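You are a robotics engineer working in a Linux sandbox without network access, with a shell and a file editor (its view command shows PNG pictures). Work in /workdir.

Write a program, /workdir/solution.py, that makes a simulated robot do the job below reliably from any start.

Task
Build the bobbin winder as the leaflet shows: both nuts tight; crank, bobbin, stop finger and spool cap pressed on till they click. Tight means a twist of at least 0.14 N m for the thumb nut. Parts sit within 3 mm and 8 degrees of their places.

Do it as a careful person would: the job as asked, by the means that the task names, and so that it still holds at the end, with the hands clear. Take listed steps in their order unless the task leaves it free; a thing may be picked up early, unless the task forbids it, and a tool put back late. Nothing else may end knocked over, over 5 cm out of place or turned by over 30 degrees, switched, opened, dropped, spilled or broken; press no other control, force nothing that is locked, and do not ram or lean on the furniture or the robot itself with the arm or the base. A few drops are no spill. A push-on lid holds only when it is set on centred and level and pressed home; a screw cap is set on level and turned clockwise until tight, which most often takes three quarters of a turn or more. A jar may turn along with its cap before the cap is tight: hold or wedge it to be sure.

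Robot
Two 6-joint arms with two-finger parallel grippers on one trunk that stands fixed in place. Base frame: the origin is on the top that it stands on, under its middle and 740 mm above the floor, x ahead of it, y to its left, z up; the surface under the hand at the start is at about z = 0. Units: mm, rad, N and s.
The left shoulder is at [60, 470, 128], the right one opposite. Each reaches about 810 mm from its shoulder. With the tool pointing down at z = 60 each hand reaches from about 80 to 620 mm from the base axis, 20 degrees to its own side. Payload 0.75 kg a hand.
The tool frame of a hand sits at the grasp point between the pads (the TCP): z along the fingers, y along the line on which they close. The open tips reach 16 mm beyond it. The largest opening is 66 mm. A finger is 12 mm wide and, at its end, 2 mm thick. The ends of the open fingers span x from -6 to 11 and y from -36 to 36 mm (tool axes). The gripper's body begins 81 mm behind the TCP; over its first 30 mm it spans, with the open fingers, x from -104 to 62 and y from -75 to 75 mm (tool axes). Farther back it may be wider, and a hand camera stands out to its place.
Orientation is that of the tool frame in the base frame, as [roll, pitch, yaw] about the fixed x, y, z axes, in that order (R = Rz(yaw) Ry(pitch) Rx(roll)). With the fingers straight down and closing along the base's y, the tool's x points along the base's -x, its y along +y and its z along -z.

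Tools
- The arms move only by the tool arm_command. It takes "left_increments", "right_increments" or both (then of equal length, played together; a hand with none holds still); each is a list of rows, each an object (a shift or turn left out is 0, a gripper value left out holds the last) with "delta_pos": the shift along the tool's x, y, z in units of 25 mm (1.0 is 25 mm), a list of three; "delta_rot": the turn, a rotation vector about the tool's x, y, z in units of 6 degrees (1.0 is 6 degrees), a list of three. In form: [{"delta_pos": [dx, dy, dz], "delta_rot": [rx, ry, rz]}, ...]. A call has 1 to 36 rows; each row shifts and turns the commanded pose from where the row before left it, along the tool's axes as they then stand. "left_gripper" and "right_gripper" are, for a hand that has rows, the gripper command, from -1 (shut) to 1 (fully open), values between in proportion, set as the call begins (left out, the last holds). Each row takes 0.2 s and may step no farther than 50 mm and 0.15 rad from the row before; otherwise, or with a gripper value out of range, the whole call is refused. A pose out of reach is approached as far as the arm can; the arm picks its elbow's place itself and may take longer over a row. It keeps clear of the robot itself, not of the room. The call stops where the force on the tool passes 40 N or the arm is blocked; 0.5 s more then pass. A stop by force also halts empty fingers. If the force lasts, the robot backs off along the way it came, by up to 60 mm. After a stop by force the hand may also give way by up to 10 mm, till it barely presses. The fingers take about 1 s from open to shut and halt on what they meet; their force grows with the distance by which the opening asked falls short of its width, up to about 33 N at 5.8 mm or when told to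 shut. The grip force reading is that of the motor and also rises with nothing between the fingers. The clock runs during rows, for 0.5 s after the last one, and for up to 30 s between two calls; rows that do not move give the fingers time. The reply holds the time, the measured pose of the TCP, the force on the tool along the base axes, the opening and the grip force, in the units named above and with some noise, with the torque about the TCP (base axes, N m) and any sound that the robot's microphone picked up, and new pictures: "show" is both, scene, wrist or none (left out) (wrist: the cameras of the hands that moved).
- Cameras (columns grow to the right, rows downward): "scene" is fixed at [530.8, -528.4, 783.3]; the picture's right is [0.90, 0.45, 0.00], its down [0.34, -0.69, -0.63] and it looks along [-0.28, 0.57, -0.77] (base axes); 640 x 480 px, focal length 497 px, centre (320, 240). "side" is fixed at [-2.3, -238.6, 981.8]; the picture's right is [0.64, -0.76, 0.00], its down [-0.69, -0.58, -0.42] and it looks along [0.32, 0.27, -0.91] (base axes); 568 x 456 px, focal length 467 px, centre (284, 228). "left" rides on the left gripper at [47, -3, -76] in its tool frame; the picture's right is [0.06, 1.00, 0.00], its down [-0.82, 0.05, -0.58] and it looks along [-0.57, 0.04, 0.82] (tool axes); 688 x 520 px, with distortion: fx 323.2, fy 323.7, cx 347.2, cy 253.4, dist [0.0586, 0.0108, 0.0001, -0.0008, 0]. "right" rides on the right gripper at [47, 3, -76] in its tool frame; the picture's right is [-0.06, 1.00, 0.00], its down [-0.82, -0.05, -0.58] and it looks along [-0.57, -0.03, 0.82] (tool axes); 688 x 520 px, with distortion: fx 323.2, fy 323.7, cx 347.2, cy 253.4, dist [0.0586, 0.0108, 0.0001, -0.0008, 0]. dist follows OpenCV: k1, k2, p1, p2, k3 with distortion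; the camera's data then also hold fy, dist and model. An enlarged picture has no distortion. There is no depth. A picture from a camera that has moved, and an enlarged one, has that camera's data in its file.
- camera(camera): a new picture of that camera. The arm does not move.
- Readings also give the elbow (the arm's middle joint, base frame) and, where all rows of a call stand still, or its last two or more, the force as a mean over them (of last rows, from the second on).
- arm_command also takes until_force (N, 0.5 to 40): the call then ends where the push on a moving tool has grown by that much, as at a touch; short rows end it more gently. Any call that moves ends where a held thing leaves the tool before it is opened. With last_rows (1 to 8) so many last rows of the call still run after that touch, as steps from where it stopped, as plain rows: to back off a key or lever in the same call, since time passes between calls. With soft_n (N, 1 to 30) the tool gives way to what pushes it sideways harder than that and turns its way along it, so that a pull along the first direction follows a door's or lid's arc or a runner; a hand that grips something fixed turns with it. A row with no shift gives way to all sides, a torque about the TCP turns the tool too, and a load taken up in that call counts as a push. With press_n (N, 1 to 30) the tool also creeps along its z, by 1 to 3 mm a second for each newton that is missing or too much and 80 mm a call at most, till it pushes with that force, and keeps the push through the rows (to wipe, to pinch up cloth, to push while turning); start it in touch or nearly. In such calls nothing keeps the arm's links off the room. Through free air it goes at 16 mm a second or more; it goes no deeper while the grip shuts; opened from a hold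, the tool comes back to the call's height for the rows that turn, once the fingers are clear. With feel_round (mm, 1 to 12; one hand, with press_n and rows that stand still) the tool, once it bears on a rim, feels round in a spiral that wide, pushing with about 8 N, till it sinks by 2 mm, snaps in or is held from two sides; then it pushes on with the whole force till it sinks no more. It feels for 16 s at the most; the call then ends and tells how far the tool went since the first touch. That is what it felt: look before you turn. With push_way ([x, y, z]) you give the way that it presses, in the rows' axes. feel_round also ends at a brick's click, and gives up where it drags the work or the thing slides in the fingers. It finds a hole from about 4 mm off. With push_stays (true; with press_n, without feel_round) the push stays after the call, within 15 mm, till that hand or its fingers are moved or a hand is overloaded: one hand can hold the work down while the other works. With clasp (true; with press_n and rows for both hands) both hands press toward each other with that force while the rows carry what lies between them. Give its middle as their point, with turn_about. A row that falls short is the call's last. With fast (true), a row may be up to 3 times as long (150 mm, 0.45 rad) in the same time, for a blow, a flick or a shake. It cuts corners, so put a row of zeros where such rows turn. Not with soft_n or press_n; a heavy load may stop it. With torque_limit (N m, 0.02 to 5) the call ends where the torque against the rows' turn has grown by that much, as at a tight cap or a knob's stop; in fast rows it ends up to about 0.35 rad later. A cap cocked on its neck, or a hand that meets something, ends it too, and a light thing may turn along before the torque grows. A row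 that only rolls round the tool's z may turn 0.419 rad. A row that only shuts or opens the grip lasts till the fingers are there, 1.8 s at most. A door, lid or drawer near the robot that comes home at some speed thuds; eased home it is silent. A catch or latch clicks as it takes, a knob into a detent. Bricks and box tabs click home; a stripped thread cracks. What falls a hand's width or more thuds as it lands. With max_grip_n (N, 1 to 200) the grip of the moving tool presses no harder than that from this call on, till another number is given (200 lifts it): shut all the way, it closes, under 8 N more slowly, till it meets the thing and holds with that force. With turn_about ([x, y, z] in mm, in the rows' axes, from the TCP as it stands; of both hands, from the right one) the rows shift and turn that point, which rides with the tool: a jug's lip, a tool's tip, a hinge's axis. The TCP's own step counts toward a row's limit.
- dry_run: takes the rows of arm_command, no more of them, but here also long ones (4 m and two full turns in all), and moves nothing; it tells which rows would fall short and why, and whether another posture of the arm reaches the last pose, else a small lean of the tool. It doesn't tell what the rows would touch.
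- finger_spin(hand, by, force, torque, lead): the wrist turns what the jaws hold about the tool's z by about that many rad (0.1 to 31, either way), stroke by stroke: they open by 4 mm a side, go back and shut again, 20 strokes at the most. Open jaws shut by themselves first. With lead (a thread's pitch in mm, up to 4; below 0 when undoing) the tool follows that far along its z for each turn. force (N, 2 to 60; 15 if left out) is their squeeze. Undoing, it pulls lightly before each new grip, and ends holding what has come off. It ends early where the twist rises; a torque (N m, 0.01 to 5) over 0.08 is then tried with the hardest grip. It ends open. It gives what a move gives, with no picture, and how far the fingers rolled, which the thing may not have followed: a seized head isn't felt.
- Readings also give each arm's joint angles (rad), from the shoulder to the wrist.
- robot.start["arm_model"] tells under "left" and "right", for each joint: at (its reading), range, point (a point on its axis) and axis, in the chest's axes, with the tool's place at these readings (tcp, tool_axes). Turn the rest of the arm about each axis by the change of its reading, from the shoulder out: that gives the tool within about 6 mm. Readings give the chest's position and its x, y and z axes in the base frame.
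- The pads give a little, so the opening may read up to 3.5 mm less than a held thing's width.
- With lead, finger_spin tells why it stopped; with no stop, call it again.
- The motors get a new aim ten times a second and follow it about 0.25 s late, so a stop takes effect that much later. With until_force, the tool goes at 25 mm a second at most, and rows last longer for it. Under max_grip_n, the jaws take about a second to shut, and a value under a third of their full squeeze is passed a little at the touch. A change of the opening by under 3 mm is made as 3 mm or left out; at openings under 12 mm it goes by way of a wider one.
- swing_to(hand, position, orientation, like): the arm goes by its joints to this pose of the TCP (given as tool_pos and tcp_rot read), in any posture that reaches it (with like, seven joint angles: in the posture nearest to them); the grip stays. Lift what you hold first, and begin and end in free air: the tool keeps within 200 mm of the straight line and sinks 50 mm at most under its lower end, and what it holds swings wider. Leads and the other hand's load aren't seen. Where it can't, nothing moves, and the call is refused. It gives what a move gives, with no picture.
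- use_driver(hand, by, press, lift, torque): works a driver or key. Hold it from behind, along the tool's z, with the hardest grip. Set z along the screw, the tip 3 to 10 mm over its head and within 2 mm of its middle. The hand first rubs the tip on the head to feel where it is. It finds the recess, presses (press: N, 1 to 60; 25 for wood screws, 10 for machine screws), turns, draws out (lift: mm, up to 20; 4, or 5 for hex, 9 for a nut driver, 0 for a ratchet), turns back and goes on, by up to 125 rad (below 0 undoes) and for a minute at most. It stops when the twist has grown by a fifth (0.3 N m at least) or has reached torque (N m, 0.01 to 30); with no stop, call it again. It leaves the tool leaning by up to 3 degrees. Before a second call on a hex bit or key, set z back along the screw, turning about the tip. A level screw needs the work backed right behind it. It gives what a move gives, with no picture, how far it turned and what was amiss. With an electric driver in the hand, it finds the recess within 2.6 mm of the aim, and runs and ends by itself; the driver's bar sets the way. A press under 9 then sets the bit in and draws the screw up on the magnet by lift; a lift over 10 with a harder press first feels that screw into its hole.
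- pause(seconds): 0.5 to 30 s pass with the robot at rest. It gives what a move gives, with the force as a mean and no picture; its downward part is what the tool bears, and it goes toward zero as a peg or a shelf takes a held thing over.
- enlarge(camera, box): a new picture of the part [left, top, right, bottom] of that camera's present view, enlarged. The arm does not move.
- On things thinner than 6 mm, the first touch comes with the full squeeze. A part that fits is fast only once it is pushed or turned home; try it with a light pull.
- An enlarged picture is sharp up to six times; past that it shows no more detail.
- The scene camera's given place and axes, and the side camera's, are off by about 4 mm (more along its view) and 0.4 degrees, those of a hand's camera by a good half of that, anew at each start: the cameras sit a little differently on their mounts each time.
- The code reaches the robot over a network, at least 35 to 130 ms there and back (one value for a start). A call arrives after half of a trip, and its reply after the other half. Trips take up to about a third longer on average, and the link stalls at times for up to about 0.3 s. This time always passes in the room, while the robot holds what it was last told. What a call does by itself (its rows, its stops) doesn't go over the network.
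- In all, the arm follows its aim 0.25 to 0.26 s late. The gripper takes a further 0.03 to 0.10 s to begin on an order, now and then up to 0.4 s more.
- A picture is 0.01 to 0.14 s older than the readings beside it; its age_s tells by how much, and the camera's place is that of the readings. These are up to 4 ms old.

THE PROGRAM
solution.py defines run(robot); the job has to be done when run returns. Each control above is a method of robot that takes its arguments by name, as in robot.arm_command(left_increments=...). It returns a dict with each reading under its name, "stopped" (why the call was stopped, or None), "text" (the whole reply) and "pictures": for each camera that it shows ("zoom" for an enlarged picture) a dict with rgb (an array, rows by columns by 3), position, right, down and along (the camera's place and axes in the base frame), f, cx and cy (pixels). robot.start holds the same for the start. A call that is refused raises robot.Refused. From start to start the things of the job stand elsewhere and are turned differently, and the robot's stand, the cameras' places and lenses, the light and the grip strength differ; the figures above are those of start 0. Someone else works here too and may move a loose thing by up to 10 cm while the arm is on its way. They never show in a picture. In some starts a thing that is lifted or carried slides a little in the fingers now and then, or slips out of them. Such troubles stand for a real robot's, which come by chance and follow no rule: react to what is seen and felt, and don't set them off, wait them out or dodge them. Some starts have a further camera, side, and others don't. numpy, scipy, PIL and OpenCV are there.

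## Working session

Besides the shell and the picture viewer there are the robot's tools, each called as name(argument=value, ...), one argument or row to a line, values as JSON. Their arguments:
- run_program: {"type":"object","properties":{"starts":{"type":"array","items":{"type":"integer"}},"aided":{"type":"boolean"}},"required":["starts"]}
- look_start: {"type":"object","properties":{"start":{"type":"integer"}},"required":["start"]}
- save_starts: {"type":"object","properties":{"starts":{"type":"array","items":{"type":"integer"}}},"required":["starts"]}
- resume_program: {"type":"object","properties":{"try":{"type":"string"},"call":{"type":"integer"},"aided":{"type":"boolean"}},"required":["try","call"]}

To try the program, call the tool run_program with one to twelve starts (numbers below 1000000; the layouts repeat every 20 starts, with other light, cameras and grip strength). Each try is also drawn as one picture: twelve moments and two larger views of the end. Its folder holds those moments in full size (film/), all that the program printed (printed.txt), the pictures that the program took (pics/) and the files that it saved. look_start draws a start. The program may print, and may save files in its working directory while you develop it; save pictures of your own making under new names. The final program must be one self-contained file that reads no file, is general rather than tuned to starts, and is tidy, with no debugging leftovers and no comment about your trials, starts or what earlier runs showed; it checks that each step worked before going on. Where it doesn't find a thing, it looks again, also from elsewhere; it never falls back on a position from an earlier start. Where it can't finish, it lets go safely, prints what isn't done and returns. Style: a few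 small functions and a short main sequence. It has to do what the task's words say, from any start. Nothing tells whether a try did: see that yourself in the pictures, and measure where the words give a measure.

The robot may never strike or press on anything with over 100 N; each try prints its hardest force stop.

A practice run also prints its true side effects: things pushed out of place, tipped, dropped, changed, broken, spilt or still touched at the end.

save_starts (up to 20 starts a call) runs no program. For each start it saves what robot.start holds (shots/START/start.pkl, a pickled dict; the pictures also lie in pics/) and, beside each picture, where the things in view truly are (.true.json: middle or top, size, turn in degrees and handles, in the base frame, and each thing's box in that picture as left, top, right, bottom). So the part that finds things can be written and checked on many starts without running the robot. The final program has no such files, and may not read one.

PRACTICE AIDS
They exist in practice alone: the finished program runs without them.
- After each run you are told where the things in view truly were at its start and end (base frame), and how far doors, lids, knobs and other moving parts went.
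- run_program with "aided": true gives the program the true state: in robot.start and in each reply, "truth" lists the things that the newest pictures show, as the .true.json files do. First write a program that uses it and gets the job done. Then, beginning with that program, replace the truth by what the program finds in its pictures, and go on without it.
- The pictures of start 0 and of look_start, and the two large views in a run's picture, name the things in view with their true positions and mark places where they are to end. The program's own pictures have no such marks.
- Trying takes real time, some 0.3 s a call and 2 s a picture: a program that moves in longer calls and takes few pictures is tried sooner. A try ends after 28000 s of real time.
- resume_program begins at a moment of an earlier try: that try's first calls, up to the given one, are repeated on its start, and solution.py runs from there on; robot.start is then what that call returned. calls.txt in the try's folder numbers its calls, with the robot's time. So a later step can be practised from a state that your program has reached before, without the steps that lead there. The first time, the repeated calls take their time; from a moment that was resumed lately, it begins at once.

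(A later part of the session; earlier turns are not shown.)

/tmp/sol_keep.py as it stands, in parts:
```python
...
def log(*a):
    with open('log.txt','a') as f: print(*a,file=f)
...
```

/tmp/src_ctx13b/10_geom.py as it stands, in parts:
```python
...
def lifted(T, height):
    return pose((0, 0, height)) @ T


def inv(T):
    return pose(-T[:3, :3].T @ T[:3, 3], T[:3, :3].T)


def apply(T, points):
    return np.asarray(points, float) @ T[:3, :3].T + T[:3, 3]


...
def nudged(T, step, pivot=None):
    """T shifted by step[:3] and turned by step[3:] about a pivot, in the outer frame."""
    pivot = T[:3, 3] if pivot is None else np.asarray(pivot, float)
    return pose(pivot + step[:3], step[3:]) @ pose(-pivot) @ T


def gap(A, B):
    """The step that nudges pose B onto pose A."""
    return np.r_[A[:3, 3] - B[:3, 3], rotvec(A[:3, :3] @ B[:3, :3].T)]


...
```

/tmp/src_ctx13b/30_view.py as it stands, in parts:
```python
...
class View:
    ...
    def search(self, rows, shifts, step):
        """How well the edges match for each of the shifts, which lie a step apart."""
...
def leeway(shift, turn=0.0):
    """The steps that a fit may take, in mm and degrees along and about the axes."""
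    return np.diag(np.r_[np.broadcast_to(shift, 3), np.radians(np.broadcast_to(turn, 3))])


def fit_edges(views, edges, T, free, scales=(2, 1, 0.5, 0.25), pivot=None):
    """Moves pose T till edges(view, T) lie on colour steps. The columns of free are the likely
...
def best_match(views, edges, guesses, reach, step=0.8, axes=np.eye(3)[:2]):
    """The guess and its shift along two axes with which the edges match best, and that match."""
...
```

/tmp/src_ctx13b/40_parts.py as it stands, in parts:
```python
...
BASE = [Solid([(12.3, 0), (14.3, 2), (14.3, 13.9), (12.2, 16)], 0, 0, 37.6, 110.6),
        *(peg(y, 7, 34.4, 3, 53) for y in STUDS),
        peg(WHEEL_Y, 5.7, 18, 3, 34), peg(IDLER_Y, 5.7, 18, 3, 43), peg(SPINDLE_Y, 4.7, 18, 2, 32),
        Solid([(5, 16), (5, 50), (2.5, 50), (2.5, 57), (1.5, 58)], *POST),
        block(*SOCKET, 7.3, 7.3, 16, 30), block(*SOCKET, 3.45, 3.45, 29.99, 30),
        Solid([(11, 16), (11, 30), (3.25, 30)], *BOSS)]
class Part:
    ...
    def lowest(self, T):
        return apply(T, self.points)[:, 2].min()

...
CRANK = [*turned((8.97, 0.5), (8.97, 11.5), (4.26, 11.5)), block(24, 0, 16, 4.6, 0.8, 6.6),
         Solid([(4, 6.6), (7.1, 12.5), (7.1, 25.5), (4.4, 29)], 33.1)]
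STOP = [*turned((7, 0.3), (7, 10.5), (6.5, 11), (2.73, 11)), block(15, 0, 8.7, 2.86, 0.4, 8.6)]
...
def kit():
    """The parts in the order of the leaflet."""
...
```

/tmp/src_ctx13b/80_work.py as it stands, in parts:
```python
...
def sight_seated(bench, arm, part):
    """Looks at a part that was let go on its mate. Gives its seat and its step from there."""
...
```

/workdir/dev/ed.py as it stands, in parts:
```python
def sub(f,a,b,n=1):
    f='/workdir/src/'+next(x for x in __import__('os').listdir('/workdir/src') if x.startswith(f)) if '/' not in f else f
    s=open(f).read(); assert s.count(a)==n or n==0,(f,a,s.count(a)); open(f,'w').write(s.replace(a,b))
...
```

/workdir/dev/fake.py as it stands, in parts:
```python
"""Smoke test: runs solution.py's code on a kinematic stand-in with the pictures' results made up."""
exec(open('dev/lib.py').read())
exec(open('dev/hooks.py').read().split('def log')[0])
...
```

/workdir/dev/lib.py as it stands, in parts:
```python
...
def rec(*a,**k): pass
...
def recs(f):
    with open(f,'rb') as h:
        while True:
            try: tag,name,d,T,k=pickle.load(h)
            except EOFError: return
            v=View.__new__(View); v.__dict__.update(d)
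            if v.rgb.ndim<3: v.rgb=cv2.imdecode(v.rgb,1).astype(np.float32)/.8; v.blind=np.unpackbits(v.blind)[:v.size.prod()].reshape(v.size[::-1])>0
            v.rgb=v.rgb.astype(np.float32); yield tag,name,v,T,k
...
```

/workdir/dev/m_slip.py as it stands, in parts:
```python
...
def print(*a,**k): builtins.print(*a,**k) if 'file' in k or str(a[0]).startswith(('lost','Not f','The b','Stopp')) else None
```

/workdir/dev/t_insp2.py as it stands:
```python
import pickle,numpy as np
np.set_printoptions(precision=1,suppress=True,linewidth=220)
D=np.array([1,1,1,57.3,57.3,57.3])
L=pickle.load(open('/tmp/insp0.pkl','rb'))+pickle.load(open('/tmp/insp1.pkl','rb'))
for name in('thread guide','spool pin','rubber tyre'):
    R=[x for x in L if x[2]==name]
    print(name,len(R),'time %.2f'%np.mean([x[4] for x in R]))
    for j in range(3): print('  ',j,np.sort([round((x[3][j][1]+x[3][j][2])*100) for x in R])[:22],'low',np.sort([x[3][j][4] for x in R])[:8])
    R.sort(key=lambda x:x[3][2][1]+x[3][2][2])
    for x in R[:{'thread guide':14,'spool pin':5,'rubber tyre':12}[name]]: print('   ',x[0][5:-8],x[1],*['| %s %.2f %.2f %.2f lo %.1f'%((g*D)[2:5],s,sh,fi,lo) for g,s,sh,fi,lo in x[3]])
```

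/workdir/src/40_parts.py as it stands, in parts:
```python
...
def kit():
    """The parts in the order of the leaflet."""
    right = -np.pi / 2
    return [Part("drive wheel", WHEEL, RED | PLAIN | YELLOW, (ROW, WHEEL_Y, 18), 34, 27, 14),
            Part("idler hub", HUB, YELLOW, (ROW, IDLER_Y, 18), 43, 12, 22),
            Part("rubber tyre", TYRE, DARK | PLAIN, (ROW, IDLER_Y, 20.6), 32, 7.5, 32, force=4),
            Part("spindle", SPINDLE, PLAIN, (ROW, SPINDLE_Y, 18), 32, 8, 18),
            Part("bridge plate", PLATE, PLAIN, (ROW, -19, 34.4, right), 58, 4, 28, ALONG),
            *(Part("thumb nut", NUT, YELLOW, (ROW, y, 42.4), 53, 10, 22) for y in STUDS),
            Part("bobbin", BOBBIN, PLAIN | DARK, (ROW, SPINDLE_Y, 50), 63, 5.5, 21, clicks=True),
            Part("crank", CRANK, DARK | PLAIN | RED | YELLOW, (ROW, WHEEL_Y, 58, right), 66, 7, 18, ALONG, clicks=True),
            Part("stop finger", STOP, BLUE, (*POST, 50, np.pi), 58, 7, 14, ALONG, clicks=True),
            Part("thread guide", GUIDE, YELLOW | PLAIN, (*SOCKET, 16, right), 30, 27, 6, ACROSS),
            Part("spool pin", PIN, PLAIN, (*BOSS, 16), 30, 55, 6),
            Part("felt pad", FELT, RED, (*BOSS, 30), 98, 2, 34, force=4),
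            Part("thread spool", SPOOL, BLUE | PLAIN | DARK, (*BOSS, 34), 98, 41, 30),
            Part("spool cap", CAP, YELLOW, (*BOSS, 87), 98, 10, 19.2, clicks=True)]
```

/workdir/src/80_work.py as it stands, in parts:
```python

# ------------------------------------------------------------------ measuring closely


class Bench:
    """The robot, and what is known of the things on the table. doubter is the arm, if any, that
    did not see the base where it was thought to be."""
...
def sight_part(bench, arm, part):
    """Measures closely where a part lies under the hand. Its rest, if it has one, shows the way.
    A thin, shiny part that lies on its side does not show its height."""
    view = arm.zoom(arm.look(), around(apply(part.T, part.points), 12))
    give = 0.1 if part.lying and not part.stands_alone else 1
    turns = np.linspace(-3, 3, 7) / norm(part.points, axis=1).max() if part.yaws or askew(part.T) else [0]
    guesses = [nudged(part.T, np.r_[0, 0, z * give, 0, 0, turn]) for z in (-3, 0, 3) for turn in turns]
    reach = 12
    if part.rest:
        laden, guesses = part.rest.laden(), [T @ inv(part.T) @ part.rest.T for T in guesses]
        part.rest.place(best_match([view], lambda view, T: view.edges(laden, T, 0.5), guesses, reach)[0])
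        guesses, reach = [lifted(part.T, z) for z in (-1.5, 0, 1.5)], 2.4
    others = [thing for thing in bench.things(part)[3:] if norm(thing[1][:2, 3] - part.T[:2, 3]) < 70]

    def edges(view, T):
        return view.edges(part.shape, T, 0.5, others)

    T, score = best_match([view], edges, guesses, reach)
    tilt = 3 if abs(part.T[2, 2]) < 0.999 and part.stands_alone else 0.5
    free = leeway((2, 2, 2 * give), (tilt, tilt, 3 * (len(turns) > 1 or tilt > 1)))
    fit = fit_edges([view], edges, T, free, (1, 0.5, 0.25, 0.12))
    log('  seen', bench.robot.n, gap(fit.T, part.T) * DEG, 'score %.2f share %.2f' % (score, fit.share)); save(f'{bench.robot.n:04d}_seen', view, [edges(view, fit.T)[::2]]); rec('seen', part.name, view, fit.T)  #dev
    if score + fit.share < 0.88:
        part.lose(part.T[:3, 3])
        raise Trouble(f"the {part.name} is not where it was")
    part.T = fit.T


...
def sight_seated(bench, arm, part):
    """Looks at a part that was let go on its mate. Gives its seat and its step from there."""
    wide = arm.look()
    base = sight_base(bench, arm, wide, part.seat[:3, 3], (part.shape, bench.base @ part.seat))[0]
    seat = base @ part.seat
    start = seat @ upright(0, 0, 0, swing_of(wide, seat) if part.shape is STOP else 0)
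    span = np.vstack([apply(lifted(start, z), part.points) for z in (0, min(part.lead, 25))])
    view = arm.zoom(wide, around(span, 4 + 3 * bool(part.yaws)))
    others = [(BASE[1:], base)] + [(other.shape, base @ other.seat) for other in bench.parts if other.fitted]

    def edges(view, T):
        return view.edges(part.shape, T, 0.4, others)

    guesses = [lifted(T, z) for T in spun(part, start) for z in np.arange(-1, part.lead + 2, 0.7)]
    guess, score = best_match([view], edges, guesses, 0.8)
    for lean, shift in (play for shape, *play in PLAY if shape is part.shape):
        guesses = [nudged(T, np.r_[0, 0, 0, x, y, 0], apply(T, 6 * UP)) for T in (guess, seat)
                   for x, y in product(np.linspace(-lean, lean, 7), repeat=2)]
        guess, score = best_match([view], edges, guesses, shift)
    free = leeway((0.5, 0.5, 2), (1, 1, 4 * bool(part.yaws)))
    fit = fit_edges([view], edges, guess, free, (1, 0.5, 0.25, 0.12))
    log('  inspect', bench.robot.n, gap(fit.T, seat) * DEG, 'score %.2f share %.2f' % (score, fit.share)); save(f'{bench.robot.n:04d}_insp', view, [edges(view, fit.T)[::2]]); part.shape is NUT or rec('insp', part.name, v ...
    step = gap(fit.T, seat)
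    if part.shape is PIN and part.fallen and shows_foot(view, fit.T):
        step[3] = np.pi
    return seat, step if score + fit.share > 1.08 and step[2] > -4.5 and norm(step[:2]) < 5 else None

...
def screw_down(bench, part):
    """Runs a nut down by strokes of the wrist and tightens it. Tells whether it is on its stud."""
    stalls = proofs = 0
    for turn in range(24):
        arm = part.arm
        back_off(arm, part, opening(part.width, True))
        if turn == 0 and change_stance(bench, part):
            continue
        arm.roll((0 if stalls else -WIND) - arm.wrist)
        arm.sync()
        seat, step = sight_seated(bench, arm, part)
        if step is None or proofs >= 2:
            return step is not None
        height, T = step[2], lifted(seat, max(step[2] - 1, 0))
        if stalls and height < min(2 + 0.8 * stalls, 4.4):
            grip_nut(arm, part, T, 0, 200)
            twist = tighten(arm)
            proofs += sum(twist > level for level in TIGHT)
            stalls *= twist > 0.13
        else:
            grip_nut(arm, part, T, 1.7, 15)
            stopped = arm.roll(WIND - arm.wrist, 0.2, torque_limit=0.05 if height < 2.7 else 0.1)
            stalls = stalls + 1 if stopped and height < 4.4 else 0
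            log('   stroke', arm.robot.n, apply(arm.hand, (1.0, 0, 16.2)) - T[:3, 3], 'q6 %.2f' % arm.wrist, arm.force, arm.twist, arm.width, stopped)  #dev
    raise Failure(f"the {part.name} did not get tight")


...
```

View /tmp/m.png

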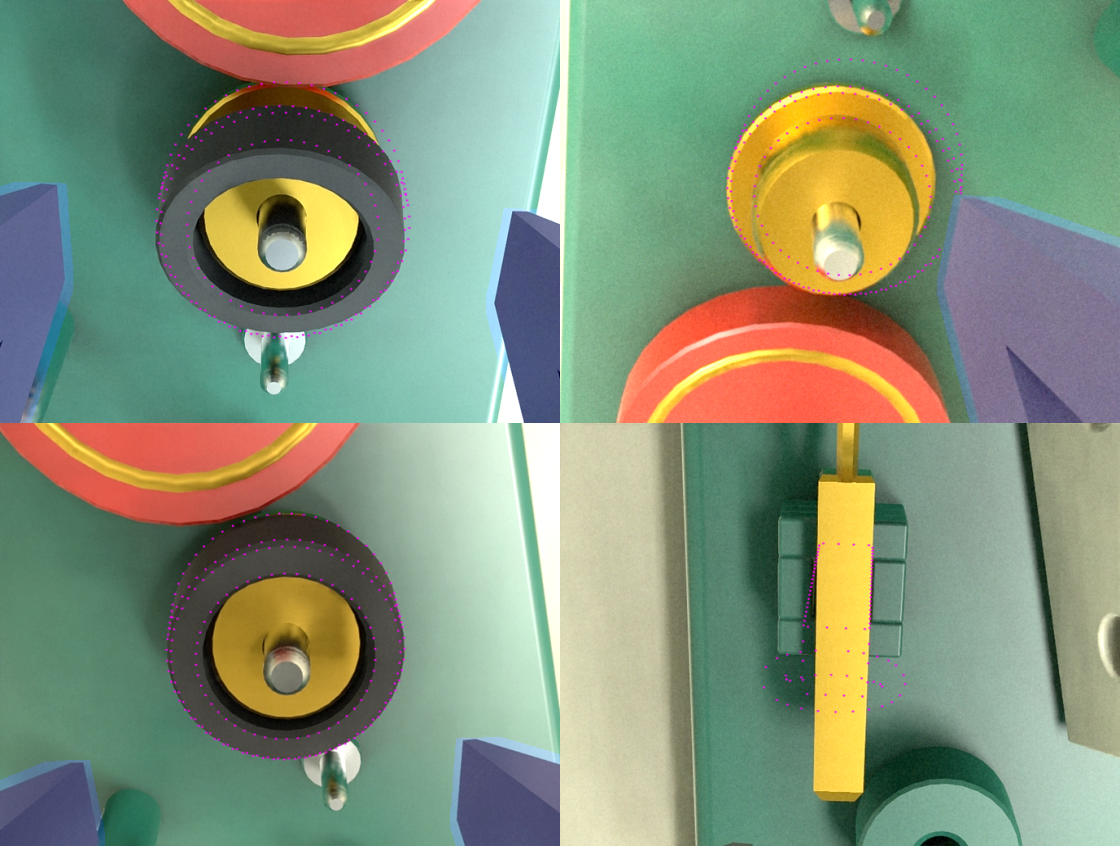

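```bash
cd /workdir; export OMP_NUM_THREADS=1; cat > dev/t_insp.py <<'E'
exec(open('dev/lib.py').read())
K=kit(); P={p.name:p for p in K}
files=sorted(f for f in _g.glob('runs/0[3-9]*/rec.pkl') if int(f[5:8])>=38)[int(sys.argv[1])::2]
PL={'rubber tyre':(0.27,1.6)}
out=[]
for f in files:
    for i,(tag,name,view,old,k) in enumerate(recs(f)):
        if tag=='insp' and name=='bridge plate': break
        if tag!='insp' or name not in PL: continue
        part=P[name]; seat=k['seat']; base=seat@inv(part.seat)
        others=[(BASE[1:],base)]+[(o.shape,base@o.seat) for o in K[:K.index(part)]]
        edges=lambda view,T:view.edges(part.shape,T,0.4,others)
        free=leeway((0.5,0.5,2),(1,1,4*bool(part.yaws)))
        guesses=[lifted(seat,z) for z in np.arange(-1,part.lead+2,0.7)]
        g0,s0=best_match([view],edges,guesses,0.8)
        f0=fit_edges([view],edges,g0,free,(1,0.5,0.25,0.12))
        t1=time.time()
        most,sh=PL[name]
        leans=lambda T,n=7:[nudged(T,np.r_[0,0,0,x,y,0],apply(T,(0,0,6))) for x,y in product(np.linspace(-most,most,n),repeat=2)]
        ok=lambda L:[T for T in L if part.lowest(T)>part.lowest(seat)-2]
        g1,s1=best_match([view],edges,ok(leans(g0)+leans(seat)+leans(lifted(g0,3))),sh)
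        f1=fit_edges([view],edges,g1,free,(1,0.5,0.25,0.12))
        t2=time.time()
        g2,s2=best_match([view],edges,ok([g0]+[L for z in np.arange(0,part.lead+2,2) for L in leans(lifted(seat,z),5)]),sh)
        f2=fit_edges([view],edges,g2,leeway((0.5,0.5,2),(3,3,0)),(1,0.5,0.25,0.12))
        fin=lambda fit:best_match([view],edges,[fit.T],0,0.3)[1]
        out.append((f,i,name,[(gap(ft.T,seat),s,ft.share,fin(ft),part.lowest(ft.T)-part.lowest(seat)) for ft,s in((f0,s0),(f1,s1),(f2,s2))],time.time()-t2))
pickle.dump(out,open(f'/tmp/insp{sys.argv[1]}.pkl','wb'))
E
sed -i "s/for name in('thread guide','spool pin','rubber tyre')/for name in('rubber tyre',)/" dev/t_insp2.py
(time python3 -W ignore dev/t_insp.py 0) & python3 -W ignore dev/t_insp.py 1; wait; python3 dev/t_insp2.py
```

```text
rubber tyre 174 time 1.54
   0 [ 71 103 104 105 107 108 117 123 123 126 130 130 130 130 131 131 131 132 132 133 133 133] low [-20.6 -20.5  -5.7  -2.7   0.7   0.8   0.8   0.8]
   1 [ 92  97 105 111 114 117 125 133 138 138 144 146 147 149 150 150 152 152 152 152 152 153] low [-20.6 -11.7  -3.1  -2.9  -0.7   0.7   0.8   0.8]
   2 [ 90 105 109 113 113 121 122 144 147 148 149 149 150 150 151 153 153 153 155 155 155 156] low [-19.8  -8.   -3.4  -2.8   0.7   0.8   0.8   0.8]
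    041_start81 45 | [-5.2  0.9  1.5] 0.36 0.35 0.25 lo -5.7 | [  1.5 -11.1 -11.7] 0.50 0.42 0.29 lo -2.9 | [  1.8 -10.7 -12.9] 0.48 0.43 0.30 lo -2.8
    064_start205 42 | [ 6.4  1.8 -0.3] 0.65 0.39 0.22 lo 5.9 | [ 7.7 -3.8  0.4] 0.65 0.40 0.23 lo 6.7 | [ 6.3  3.3 -0.5] 0.64 0.41 0.24 lo 5.4
    064_start201 47 | [-2.7 -0.1 -0.2] 0.53 0.53 0.25 lo -2.7 | [-1.5 -4.4 -4.2] 0.56 0.55 0.24 lo -3.1 | [-2.3 -2.2 -3.1] 0.52 0.56 0.27 lo -3.4
    064_start203 59 | [-20.5  -0.5   0.3] 0.51 0.88 0.91 lo -20.5 | [-9.7  5.3 -4.9] 0.55 0.42 0.43 lo -11.7 | [ -2.4 -11.4  18.1] 0.58 0.55 0.51 lo -8.0
    063_start163 51 | [ 8.   0.7 -0.3] 0.61 0.42 0.27 lo 7.8 | [7.9 9.3 5.2] 0.71 0.42 0.31 lo 5.0 | [ 7.5  8.3 -2.4] 0.71 0.42 0.26 lo 5.1
    039_start83 59 | [-20.1   1.8  -0.8] 0.59 0.74 0.80 lo -20.6 | [-20.1   1.8  -0.8] 0.59 0.74 0.80 lo -20.6 | [-18.9   2.1  -2.7] 0.59 0.62 0.54 lo -19.8
    058_start123 48 | [ 7.9  0.9 -0.4] 0.61 0.56 0.26 lo 7.6 | [ 9.1 10.7  3.9] 0.72 0.53 0.28 lo 6.0 | [ 6.8 15.8 -2.7] 0.70 0.53 0.30 lo 2.5
    051_start103 45 | [ 5.8  0.7 -0.5] 0.62 0.47 0.34 lo 5.5 | [ 8.1 10.2 -0.3] 0.73 0.44 0.29 lo 5.3 | [ 5.  -7.2  2.5] 0.70 0.74 0.62 lo 3.0
    041_start82 52 | [ 6.1  0.4 -0.5] 0.60 0.66 0.29 lo 6.0 | [ 7.2 10.3 -0.6] 0.75 0.64 0.29 lo 4.5 | [ 6.1 -9.2  2.3] 0.72 0.75 0.45 lo 3.5
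    058_start125 42 | [ 6.9  2.2 -1.5] 0.66 0.65 0.41 lo 6.2 | [ 6.7  7.1 -8.9] 0.79 0.73 0.52 lo 3.6 | [  6.5   5.1 -11.7] 0.81 0.67 0.43 lo 3.0
    041_start84 57 | [ 3.2 -5.1  1.4] 0.66 0.75 0.62 lo 1.8 | [ 3.7 -6.5  1.2] 0.75 0.74 0.62 lo 2.0 | [ 3.6 -5.9  1.5] 0.73 0.76 0.63 lo 2.0
    061_start152 44 | [ 6.4 -0.1 -0.7] 0.66 0.41 0.29 lo 6.2 | [  6.9 -16.1  -0. ] 0.74 0.76 0.65 lo 2.5 | [  6.9 -16.1  -0. ] 0.74 0.76 0.65 lo 2.5
real	5m46.346s
user	5m31.787s
sys	0m10.471s
```

```bash
cd /workdir; cat > /tmp/s1.py <<'E'
import glob,re
rows=[]
for f in sorted(glob.glob('runs/0[3-9]*/log.txt')):
    if int(f[5:8])<38: continue
    name=None
    for l in open(f):
        m=re.search(r'PLAN (\w+( \w+)?) (left|right)',l)
        if m: name=m.group(1)
        m=re.search(r'inspect (\d+) (\[.*\]) score (\S+) share (\S+)',l)
        if m: rows.append((float(m.group(3))+float(m.group(4)),float(m.group(3)),float(m.group(4)),name,f[5:-8],m.group(1),m.group(2)))
print(len(rows))
for r in sorted(rows):
    if 0.85<r[0]<1.17: print('%.2f %.2f %.2f'%r[:3],*r[3:])
E
python3 /tmp/s1.py
```

```text
4011Traceback (most recent call last):
  File "/tmp/s1.py", line 12, in <module>
    for r in sorted(rows):
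             ~~~~~~^^^^^^
TypeError: '<' not supported between instances of 'NoneType' and 'str'
```

```bash
cd /workdir; sed -i 's/name=None/name="?"/' /tmp/s1.py; python3 /tmp/s1.py
```

```text
4011
0.88 0.38 0.50 felt pad 039_start83 905 [-0.78 -0.64 -0.27 -0.75  0.09 -0.  ]
0.90 0.33 0.57 felt pad 041_start83 944 [ 0.26 -1.14  0.59 -0.64  0.51 -0.  ]
0.91 0.44 0.47 bobbin 064_start200 976 [ 0.91  0.79 -3.    0.15 -1.12  0.  ]
0.93 0.24 0.69 thread guide 041_start83 870 [ 0.2  -0.24  0.63 -0.31  0.69  0.44]
0.94 0.35 0.59 thumb nut 040_start74 343 [ 0.79  1.04  1.1  -0.27  0.1  -0.  ]
0.95 0.30 0.65 spool pin 064_start207 798 [-1.26  1.17 -1.86 -2.08 -2.16 -0.  ]
0.96 0.43 0.53 thread guide 061_start149 1100 [-0.72 -0.38  1.03  2.48  0.61 -0.73]
0.98 0.42 0.56 spindle 063_start162 303 [ 0.26  0.92  7.7  -1.96  0.01 -0.  ]
1.01 0.49 0.52 thread guide 064_start200 1408 [-0.33 -0.73 11.31 -0.56  1.69  0.24]
1.02 0.31 0.71 thread guide 061_start149 925 [ 0.23  0.84 -1.08  0.76 -0.27  3.24]
1.04 0.36 0.68 spindle 064_start205 1241 [-0.14  0.51  2.46  0.56  0.75  0.  ]
1.05 0.65 0.40 rubber tyre 064_start205 248 [-0.05 -1.32  7.72 -3.77  0.35  0.02]
1.07 0.66 0.41 rubber tyre 061_start152 210 [-1.09 -0.74  6.37 -0.1  -0.76 -0.  ]
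1.08 0.49 0.59 thread guide 064_start200 1383 [ 0.03 -0.24 13.2  -0.33  0.05  0.23]
1.09 0.62 0.47 rubber tyre 051_start103 200 [ 0.02 -0.16  5.77  0.69 -0.51 -0.  ]
1.11 0.51 0.60 thread guide 064_start200 1361 [-0.32  1.6  12.41 -0.76  1.75  0.14]
1.12 0.47 0.65 thread guide 064_start200 1337 [-0.21 -1.72  6.34 -1.21  0.6  -0.62]
1.12 0.49 0.63 thread guide 064_start200 1309 [-0.48 -1.68  9.13 -1.06  2.01 -0.17]
1.14 0.59 0.55 stop finger 047_start97 911 [ -0.07  -0.33   2.7    1.05  -0.08 -32.97]
1.15 0.47 0.68 thread guide 064_start200 1285 [-0.41 -2.03 14.13 -1.8   1.5   0.12]
1.15 0.49 0.66 thread guide 064_start200 1263 [-0.45 -1.77  9.32 -1.07  1.79 -0.57]
```

```bash
cd /workdir; cat dev/ed.py; cat > /tmp/e1.py <<'E'
exec(open('dev/ed.py').read())
sub('80','''    """Looks at a part that was let go on its mate. Gives its seat and its step from there."""''',
'''    """Looks at a part that was let go on its mate. Gives its seat, its step from there, and how
    well it matches."""''')
sub('80','''    return seat, step if score + fit.share > 1.08 and step[2] > -4.5 and norm(step[:2]) < 5 else None''',
'''    possible = part.lowest(fit.T) > part.lowest(seat) - 4.5 and norm(step[:2]) < 5
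    return seat, step, (score + fit.share) * possible''')
sub('80','''        seat, step = sight_seated(bench, arm, part)
        if step is None or proofs >= 2:
            return step is not None
''','''        seat, step, match = sight_seated(bench, arm, part)
        if match < (SURE if turn else DOUBTFUL) or proofs >= 2:
            return match > SURE
''')
sub('80','''        seat, step = sight_seated(bench, arm, part)
        if step is None:
            return False
        T, loose = lifted(seat, max(step[2], 0)), part.clicks and not arm.clicked
        swing = step[5] * (part.shape in (CRANK, STOP))
''','''        seat, step, match = sight_seated(bench, arm, part)
        if match < (SURE if pushes else DOUBTFUL):
            return False
        T, loose = lifted(seat, max(step[2], 0)), match < SURE or part.clicks and not arm.clicked
        swing = step[5] * (part.shape in (CRANK, STOP) and match > SURE)
''')
sub('80','''# ------------------------------------------------------------------ measuring closely

''','''# ------------------------------------------------------------------ measuring closely

SURE, DOUBTFUL = 1.04, 0.92  # matches of a part on its mate; one that is askew matches poorly

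''')
E
python3 /tmp/e1.py; cat > /tmp/s2.py <<'E'
import glob,re
rows=[]
for f in sorted(glob.glob('runs/0[3-9]*/log.txt')):
    if int(f[5:8])<38: continue
    name='?'
    L=open(f).read().split('\n')
    for i,l in enumerate(L):
        m=re.search(r'PLAN (\w+( \w+)?) (left|right)',l)
        if m: name=m.group(1)
        m=re.search(r'seen (\d+) (\[.*\]) score (\S+) share (\S+)',l)
        if m:
            nx=next((x for x in L[i+1:i+12] if 'found' in x or 'grasp' in x),'')
            rows.append((float(m.group(3))+float(m.group(4)),float(m.group(3)),float(m.group(4)),name,f[5:-8],m.group(1),m.group(2),nx[:70]))
print(len(rows))
for r in sorted(rows):
    if 0.66<r[0]<1.02: print('%.2f %.2f %.2f'%r[:3],*r[3:])
E
python3 /tmp/s2.py
```

```text
def sub(f,a,b,n=1):
    f='/workdir/src/'+next(x for x in __import__('os').listdir('/workdir/src') if x.startswith(f)) if '/' not in f else f
    s=open(f).read(); assert s.count(a)==n or n==0,(f,a,s.count(a)); open(f,'w').write(s.replace(a,b))
def between(f,a,b,new):
    f='/workdir/src/'+next(x for x in __import__('os').listdir('/workdir/src') if x.startswith(f))
    s=open(f).read(); i=s.index(a); j=s.index(b,i+1) if b else len(s); open(f,'w').write(s[:i]+new+s[j:])
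2438
0.68 0.36 0.32 thread guide 041_start84 1160 [-2.76 -5.89 -4.97  0.43 -0.06 -0.91]   found thread guide 0.44 [285.83 181.07  -0.69] tilt 1
0.68 0.37 0.31 thread guide 041_start84 1934 [-2.94 -5.46 -4.81 -0.13 -0.32  2.27]   found thread guide 0.45 [285.59 180.83  -0.41] tilt 1
0.69 0.28 0.41 bridge plate 064_start206 1502 [-5.82 -8.87 -4.13  0.32  1.11  1.84]   found bridge rest 0.66 [294.25 -54.47  -1.04] tilt 0
0.70 0.28 0.42 spindle 064_start205 1260 [-9.75 -2.5   4.27 -0.2   1.1   0.  ] FAILED spindle the spindle was not found
0.70 0.34 0.36 rubber tyre 064_start206 367 [-3.9   3.2   0.09  0.28 -1.06  3.15]   found bridge rest 0.79 [292.05 -57.26   0.72] tilt 1
0.71 0.18 0.53 rubber tyre 064_start206 312 [-12.61  13.06  -1.18  -1.18   1.86  -7.53]   found rubber tyre 0.70 [277.94 -26.64  15.86] tilt 92
0.73 0.48 0.25 felt pad 064_start206 2936 [-0.68  2.15  2.12 -0.03 -0.22  0.  ]   found pin rest 0.70 [298.83 127.23  -1.09] tilt 1
0.74 0.24 0.50 rubber tyre 064_start206 498 [ 3.16 -4.13 -0.1  -2.48  2.69 -1.19]   found rubber tyre 0.44 [221.88 -58.59  31.35] tilt 92
0.74 0.37 0.37 thread guide 041_start84 2193 [-1.34 -5.47 -0.32 -0.77  0.07 -1.16]   grasp [-1.57 -1.02 -0.16 -0.27 -0.07 -0.18] width 4.7
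0.74 0.47 0.27 felt pad 064_start206 2923 [ 0.21  1.5  -0.85 -0.14 -0.15 -0.  ]   found pin rest 0.65 [298.78 127.46  -0.93] tilt 0
0.75 0.30 0.45 spool cap 048_start87 471 [ -2.71   9.53   3.08   0.56  -1.29 -12.7 ] 
0.75 0.35 0.40 rubber tyre 064_start206 462 [12.2  13.39 -1.61 -0.07 -1.83 -1.22]   found bridge rest 0.57 [292.1  -57.49   0.26] tilt 0
0.77 0.33 0.44 bridge plate 039_start84 508 [ 1.25  1.71 -1.14  0.07 -0.06 -1.41]   found bridge plate 0.47 [189.51  -5.21  17.64] tilt 1
0.77 0.33 0.44 bridge plate 039_start84 522 [ 0.89  1.41 -4.14 -0.11  0.06 -1.38]   found bridge plate 0.45 [189.54  -5.51  18.1 ] tilt 1
0.77 0.36 0.41 spool pin 041_start86 1158 [-9.72  5.6  -1.72  1.64  0.54 -0.  ]   found spool pin 0.74 [247.83  71.89  18.45] tilt 90
0.77 0.38 0.39 thread guide 041_start84 904 [-1.52 -5.85 -2.03 -0.58 -0.53  2.91]   found thread guide 0.46 [285.98 180.86  -0.46] tilt 1
0.77 0.39 0.38 thread guide 041_start84 1675 [-2.1  -5.93 -2.76 -0.28 -0.29 -0.44]   found thread guide 0.47 [285.93 180.94  -0.47] tilt 0
0.78 0.31 0.47 bridge plate 039_start84 452 [-3.19 -2.65 -4.36 -0.2   0.07  1.53]   found bridge plate 0.47 [188.8   -3.72  17.25] tilt 1
0.78 0.52 0.26 rubber tyre 064_start206 865 [ 0.03 -0.82 -0.32  6.29  0.27 -6.41]   found rubber tyre 0.43 [219.86 -45.3   31.35] tilt 92
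0.79 0.31 0.48 bridge plate 039_start84 564 [ 0.79  0.21 -5.21 -0.04 -0.04 -1.38]   found bridge plate 0.47 [189.45  -4.72  17.99] tilt 1
0.79 0.31 0.48 spool cap 048_start87 388 [ 1.09 -1.77 -5.05 -0.35 -2.16  1.38]   found spool cap 0.70 [142.87  -4.4    8.46] tilt 180
0.79 0.33 0.46 bridge plate 039_start84 592 [ 1.29  1.76 -4.13 -0.02  0.01 -1.54]   grasp [ 0.68 -1.42  1.11 -0.11 -0.34 -0.37] width 19.3
0.79 0.34 0.45 bridge plate 039_start84 536 [ 0.96  1.29 -3.16 -0.25  0.04 -1.5 ]   found bridge plate 0.46 [189.66  -5.56  17.56] tilt 1
0.79 0.34 0.45 bridge plate 039_start84 550 [ 0.82  2.36 -3.17 -0.32  0.06 -1.3 ]   found bridge plate 0.48 [189.48  -5.04  17.32] tilt 1
0.80 0.31 0.49 bridge plate 039_start84 466 [ 2.51  3.91  2.   -0.03 -0.05 -1.99]   found bridge plate 0.47 [189.62  -5.66  18.08] tilt 1
0.80 0.33 0.47 bridge plate 039_start84 494 [ 1.21  0.13 -3.74 -0.03 -0.01 -1.6 ]   found bridge plate 0.47 [189.4   -4.76  17.08] tilt 1
0.80 0.34 0.46 bridge plate 039_start84 578 [ 1.52  1.8  -0.68 -0.01 -0.01 -1.49]   found bridge plate 0.46 [189.37  -5.77  17.77] tilt 1
0.80 0.34 0.46 thread guide 061_start149 1366 [-6.55 -7.56  0.   -0.02 -0.03 -6.39]   found thread guide 0.48 [221.58 -31.96  20.11] tilt 90
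0.81 0.31 0.50 crank 061_start146 842 [-4.39 -4.26 -2.79  0.16 -0.34  3.01]   found crank 0.55 [ 200.27 -243.33   -1.69] tilt 0
0.81 0.32 0.49 bridge plate 039_start84 480 [ 0.95  1.89 -4.2   0.21 -0.03 -1.66]   found bridge plate 0.48 [189.51  -5.09  18.25] tilt 1
0.82 0.35 0.47 bobbin 064_start204 821 [-11.4    8.84   3.06  -5.     0.05  -2.18]   found bobbin 0.58 [290.1  183.67   9.52] tilt 90
0.82 0.51 0.31 spool pin 064_start201 1531 [ 1.32 12.66 -0.44  0.96 -0.03 -0.4 ]   found spool pin 0.63 [266.32  -4.8   30.  ] tilt 0
0.83 0.36 0.47 spindle 064_start203 384 [-0.47 -1.4  -1.2  -1.16 -0.7  -4.76]   found pin rest 0.69 [406.76 146.98  -2.71] tilt 1
0.83 0.38 0.45 rubber tyre 064_start206 512 [ 1.58 -8.96  3.85  0.24 -4.27  5.83]   found bridge rest 0.75 [291.87 -57.4    0.43] tilt 0
0.83 0.45 0.38 rubber tyre 064_start205 576 [ -2.83 -10.53  -0.89  -0.42  -0.81   4.23]   found pin rest 0.72 [265.6  170.01  -2.06] tilt 0
0.84 0.42 0.42 idler hub 047_start91 156 [-0.23 -1.3  10.    0.21 -0.21 -0.  ]   found idler hub 0.48 [305.91 356.83   3.91] tilt 0
0.85 0.38 0.47 bridge plate 064_start206 1351 [-3.63  9.44 -3.01  3.03  3.8   1.36]   found bridge plate 0.46 [235.03  -9.84   5.55] tilt 9
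0.85 0.43 0.42 idler hub 047_start91 169 [ 1.43 -0.15 10.19  0.17 -0.03  0.  ]   found thread spool 0.76 [286.51 255.02  -2.69] tilt 1
0.87 0.32 0.55 spool cap 048_start85 264 [ 5.63 10.44  2.29 -0.09 -0.44 -7.74]   found spool cap 0.75 [175.55  59.2    7.84] tilt 180
0.88 0.39 0.49 spindle 064_start203 371 [-0.53 -0.05  0.03  0.04 -0.02 -3.21]   found spindle 0.45 [314.17 242.9    8.15] tilt 90
0.88 0.42 0.46 bridge plate 064_start206 1475 [-1.73 -4.93  2.19 -3.69  1.49 -0.22]   found bridge plate 0.48 [237.84 -30.03  20.32] tilt 20
0.88 0.34 0.54 bridge plate 064_start200 574 [-0.54 -5.33  0.94  0.43  0.8   0.46]   found bridge rest 0.52 [340.42 -47.82  -1.91] tilt 0
0.89 0.41 0.48 bridge plate 064_start206 1197 [-1.15  3.36 -5.75 -0.71  0.04 -0.29]   grasp [-0.7   0.2  -0.78  0.31  0.12 -0.34] width 0.0
0.89 0.54 0.35 thread guide 038_start58 932 [ 6.74 11.38 -1.42  0.46 -0.02  3.86]   found pin rest 0.66 [354.2  144.78  -2.13] tilt 0
0.90 0.33 0.57 thread guide 061_start149 1283 [ 2.12  8.23 -0.03  0.12 -0.22 -0.  ]   grasp [-0.39 -0.37  0.81  0.24  0.18  0.05] width 0.0
0.90 0.45 0.45 spool pin 041_start86 1128 [-3.12 -8.65  2.13 -0.24 -0.37  0.  ]   grasp [-1.18  0.59  0.14  0.42  0.39  0.43] width 0.0
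0.90 0.45 0.45 thread guide 039_start84 1088 [-4.42 -3.06 -4.67 -1.58  0.58  5.36]   grasp [-0.28  0.01  0.94  0.13 -0.11 -0.02] width 0.0
0.91 0.36 0.55 thread guide 061_start149 1030 [-0.13 -7.82 -2.33 -0.21  0.12 -7.22]   grasp [ 0.15  0.6   0.49  0.44  0.03 -0.  ] width 4.9
0.92 0.35 0.57 thread guide 061_start149 1302 [-2.5   7.68  0.25 -0.05 -0.18 -0.73]   grasp [ 0.77 -0.61  1.89  0.27  0.01  0.15] width 0.0
0.92 0.45 0.47 spool pin 041_start81 1406 [-0.59 13.94  3.43  1.15  0.06 -0.38] 
0.92 0.49 0.43 idler hub 048_start87 209 [-2.01  2.44 -7.15 -1.61  0.62  7.1 ]   grasp [-0.15 -0.23  3.19 -0.14 -0.19 -0.45] width 20.6
0.92 0.46 0.46 spool pin 041_start81 1356 [-6.43 12.01  4.92  0.06  0.02  0.22]   grasp [0.22 1.49 4.45 0.77 0.18 0.04] width 0.0
0.92 0.53 0.39 spool pin 064_start201 1517 [-0.34 -5.43 -0.88  2.04 -0.05 -0.22]   grasp [ 2.    3.17  5.23  0.71 -0.87  0.19] width 0.0
0.93 0.30 0.63 spindle 041_start86 299 [-1.28 -0.69 -0.21  1.16 -0.43  0.13]   grasp [-2.18 -2.04 -3.68 -0.47  0.04  0.49] width 16.6
0.93 0.44 0.49 spool cap 048_start82 324 [-2.42  6.23  2.51  3.59 -1.24  0.22]   grasp [-1.13  0.1  -0.02 -0.02  0.02  0.16] width 0.0
0.94 0.57 0.37 spool pin 041_start86 1093 [-9.72 -8.69 -3.11  0.26  1.17  0.  ]   grasp [-0.87  1.5  -1.65  0.83  0.09 -0.56] width 0.0
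0.95 0.34 0.61 spindle 064_start202 276 [-1.88  0.18 -3.32  1.8  -0.69 -0.04]   grasp [ 0.84  0.36 -0.3  -0.08  0.15  0.27] width 16.5
0.95 0.47 0.48 spool pin 041_start81 1391 [-0.51  0.45  4.61  0.84  0.07  1.26] 
0.96 0.41 0.55 spindle 064_start200 284 [-0.63  0.07 -2.34  0.79 -0.94 -1.99]   grasp [-1.96 -1.01  1.04 -0.06 -0.3  -0.25] width 16.6
0.97 0.55 0.42 drive wheel 041_start83 234 [-1.27 -0.53 -6.48 -4.28  0.06 -0.18]   grasp [ 1.02  2.14  0.13  0.06 -0.44  0.15] width 12.7
0.98 0.44 0.54 bridge plate 064_start200 747 [-1.38 -1.83 -0.18  0.01  1.98  0.53]   grasp [-2.81 -2.8   4.47 -1.46  0.51  0.21] width 7.6
0.98 0.49 0.49 rubber tyre 064_start206 742 [-2.07 -7.89  0.49  0.15 -1.72 -2.06]   grasp [-0.09  0.17  4.    0.42 -0.27 -0.75] width 0.0
1.00 0.51 0.49 spool pin 041_start81 1340 [1.27 2.11 5.16 1.   0.01 2.17]   grasp [-1.71  1.14  3.49  0.19 -0.38  0.55] width 0.0
1.00 0.52 0.48 spool pin 041_start81 1253 [-1.65 -2.19 -2.27  0.15 -0.    0.12]   grasp [ 1.76  1.42  5.56  0.85 -0.32  0.04] width 0.0
1.01 0.37 0.64 bobbin 064_start204 840 [-3.05 -3.38 -2.3   0.36 -0.26 -1.4 ]   grasp [-1.75 -0.86 -0.21 -0.3   0.85  0.04] width 19.1
1.01 0.45 0.56 thread guide 061_start149 1178 [-6.18 -7.87  0.09 -0.21 -0.05  0.7 ]   grasp [ 0.33  2.92  0.8   0.46 -0.21  0.12] width 0.0
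1.01 0.53 0.48 bridge plate 057_start114 316 [ 0.3   3.13  2.89  1.78  0.1  -0.5 ]   grasp [ 0.9   1.79  1.7  -0.13 -0.02  0.18] width 26.2
1.01 0.68 0.33 thread guide 041_start81 1201 [ 0.25 -9.41  0.41 -0.05 -0.2  -4.87]   grasp [-1.09 -1.76 -1.38 -0.03  0.03 -0.19] width 0.0
```

```bash
cd /workdir; cat > /tmp/e1.py <<'E'
exec(open('dev/ed.py').read())
sub('80','''        if match < (SURE if turn else DOUBTFUL) or proofs >= 2:
''','''        if match < SURE or proofs >= 2:
''')
sub('80','if score + fit.share < 0.88:','if score + fit.share < 0.88 - 0.08 * part.lying:')
E
python3 /tmp/e1.py; cat dev/m_slip.py; cat dev/show.sh; grep -n -E "DROP|FAILED|SLIP|TROUBLE" runs/064_start200/log.txt | head -60
```

```text
# dev: lets parts fall early in the carry, to practise the recovery
_travel=travel; SLIP={}
def travel(arm,T,things,load=np.zeros((0,3)),**o):
    part=SLIP.get('part')
    if not len(load) or part is None: return _travel(arm,T,things,load,**o)
    SLIP['part']=None; keep=arm.follow; got=[]
    arm.follow=lambda path,**k: got.extend(path)
    _travel(arm,T,things,load); del arm.follow
    n=min(SLIP['rng'].integers(3,7),len(got)-2)
    if n>0: arm.follow(got[:n])
    arm.follow(got[max(n,0):n+3],**{arm.side+'_gripper':(arm.width+12)/33-1})
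    log('DROPPED',part.name,bench_.robot.n,arm.tips,'in base frame',apply(inv(bench_.base),arm.tips)); raise Trouble('dropped')
NEEDS={8:0,2:1,7:3,5:4,6:4,12:11,13:11,14:13}
def build(bench):
    global bench_; bench_=bench
    if bench.base is None:
        for arm in bench.arms: park(arm)
        bench.base, bench.leaflet = calibrate(bench.arms)
        survey(bench); checkpoint(bench,'found')
    SLIP['rng']=rng=np.random.default_rng(int(abs(bench.base[0,3])*1000)); failed=[]
    for k,part in enumerate(bench.parts):
        if part.fitted or k==6 or NEEDS.get(k) in failed:
            if not part.fitted: failed.append(k)
            continue
        SLIP['part']=part if rng.random()<.6 else None; dropped=SLIP['part'] is not None
        try: build_in(bench,part); dropped and log('RECOVERED',part.name)
        except Failure as e:
            log('FAILED',part.name,e); failed.append(k); print('lost',part.name,e)
            SLIP['part']=None
            for a in bench.arms: attempt(withdraw,bench,a)
            part.arm=part.held=None
            if part.T is None: part.T=pose((900,0,0)); part.rest=None
        checkpoint(bench,str(k))
import builtins
def print(*a,**k): builtins.print(*a,**k) if 'file' in k or str(a[0]).startswith(('lost','Not f','The b','Stopp')) else None
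#!/bin/bash
# run from-call to-call
awk -v a=$2 -v b=$3 '{for(i=1;i<=NF;i++) if($i ~ /^[0-9]+$/ && $1!="found" && $1!="CHECKPOINT" && $1!="grasp"){n=$i+0;break}} n>=a && n<=b' runs/$1/log.txt | grep -v "dry\|^   call\|^  base\|CHECKP" | sed 's/(array(//;s/score //;s/share //;s/the fingers //;s/  */ /g' | cut -c1-${4:-115}
19:DROPPED drive wheel 99 [252.69 -65.42  59.52] in base frame [ 30.76 -46.74  59.52]
20:TROUBLE 99 dropped (array([252.69, -65.42,  59.52]), 24.8)
57:DROPPED spindle 244 [354.2  233.73  30.88] in base frame [134.51 253.5   30.88]
58:TROUBLE 244 dropped (array([354.2 , 233.73,  30.88]), 28.6)
84:DROPPED bridge plate 359 [206.09  -5.52  68.36] in base frame [-14.47  14.65  68.36]
85:TROUBLE 359 dropped (array([206.09,  -5.52,  68.36]), 39.1)
91:TROUBLE 394 the bridge plate is not where it was (array([222.83,  52.84,  54.15]), 34.0)
97:TROUBLE 574 the bridge plate is not where it was (array([244.2 , -41.69,  57.66]), 33.6)
104:TROUBLE 753 the fingers missed the bridge plate (array([243.77, -44.33,  33.27]), 7.6)
107:FAILED bridge plate the bridge plate was not found
113:DROPPED bobbin 970 [211.9  -14.21  76.51] in base frame [-9.95  3.85 76.51]
114:TROUBLE 970 dropped (array([211.9 , -14.21,  76.51]), 31.1)
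139:DROPPED crank 1065 [ 199.42 -269.09   36.48] in base frame [ -21.99 -249.2    36.48]
140:TROUBLE 1065 dropped (array([ 199.42, -269.09,   36.48]), 25.2)
191:DROPPED thread guide 1217 [280.75 110.03  77.42] in base frame [ 59.76 129.18  77.42]
192:TROUBLE 1217 dropped (array([280.75, 110.03,  77.42]), 16.8)
347:FAILED thread guide the thread guide could not be fitted
362:DROPPED felt pad 1856 [261.76  95.99 110.91] in base frame [ 41.06 115.67 110.91]
363:TROUBLE 1856 dropped (array([261.76,  95.99, 110.91]), 44.7)
369:TROUBLE 1880 the fingers did not get to the felt pad (array([270.75, 140.27,  13.71]), 39.7)
```

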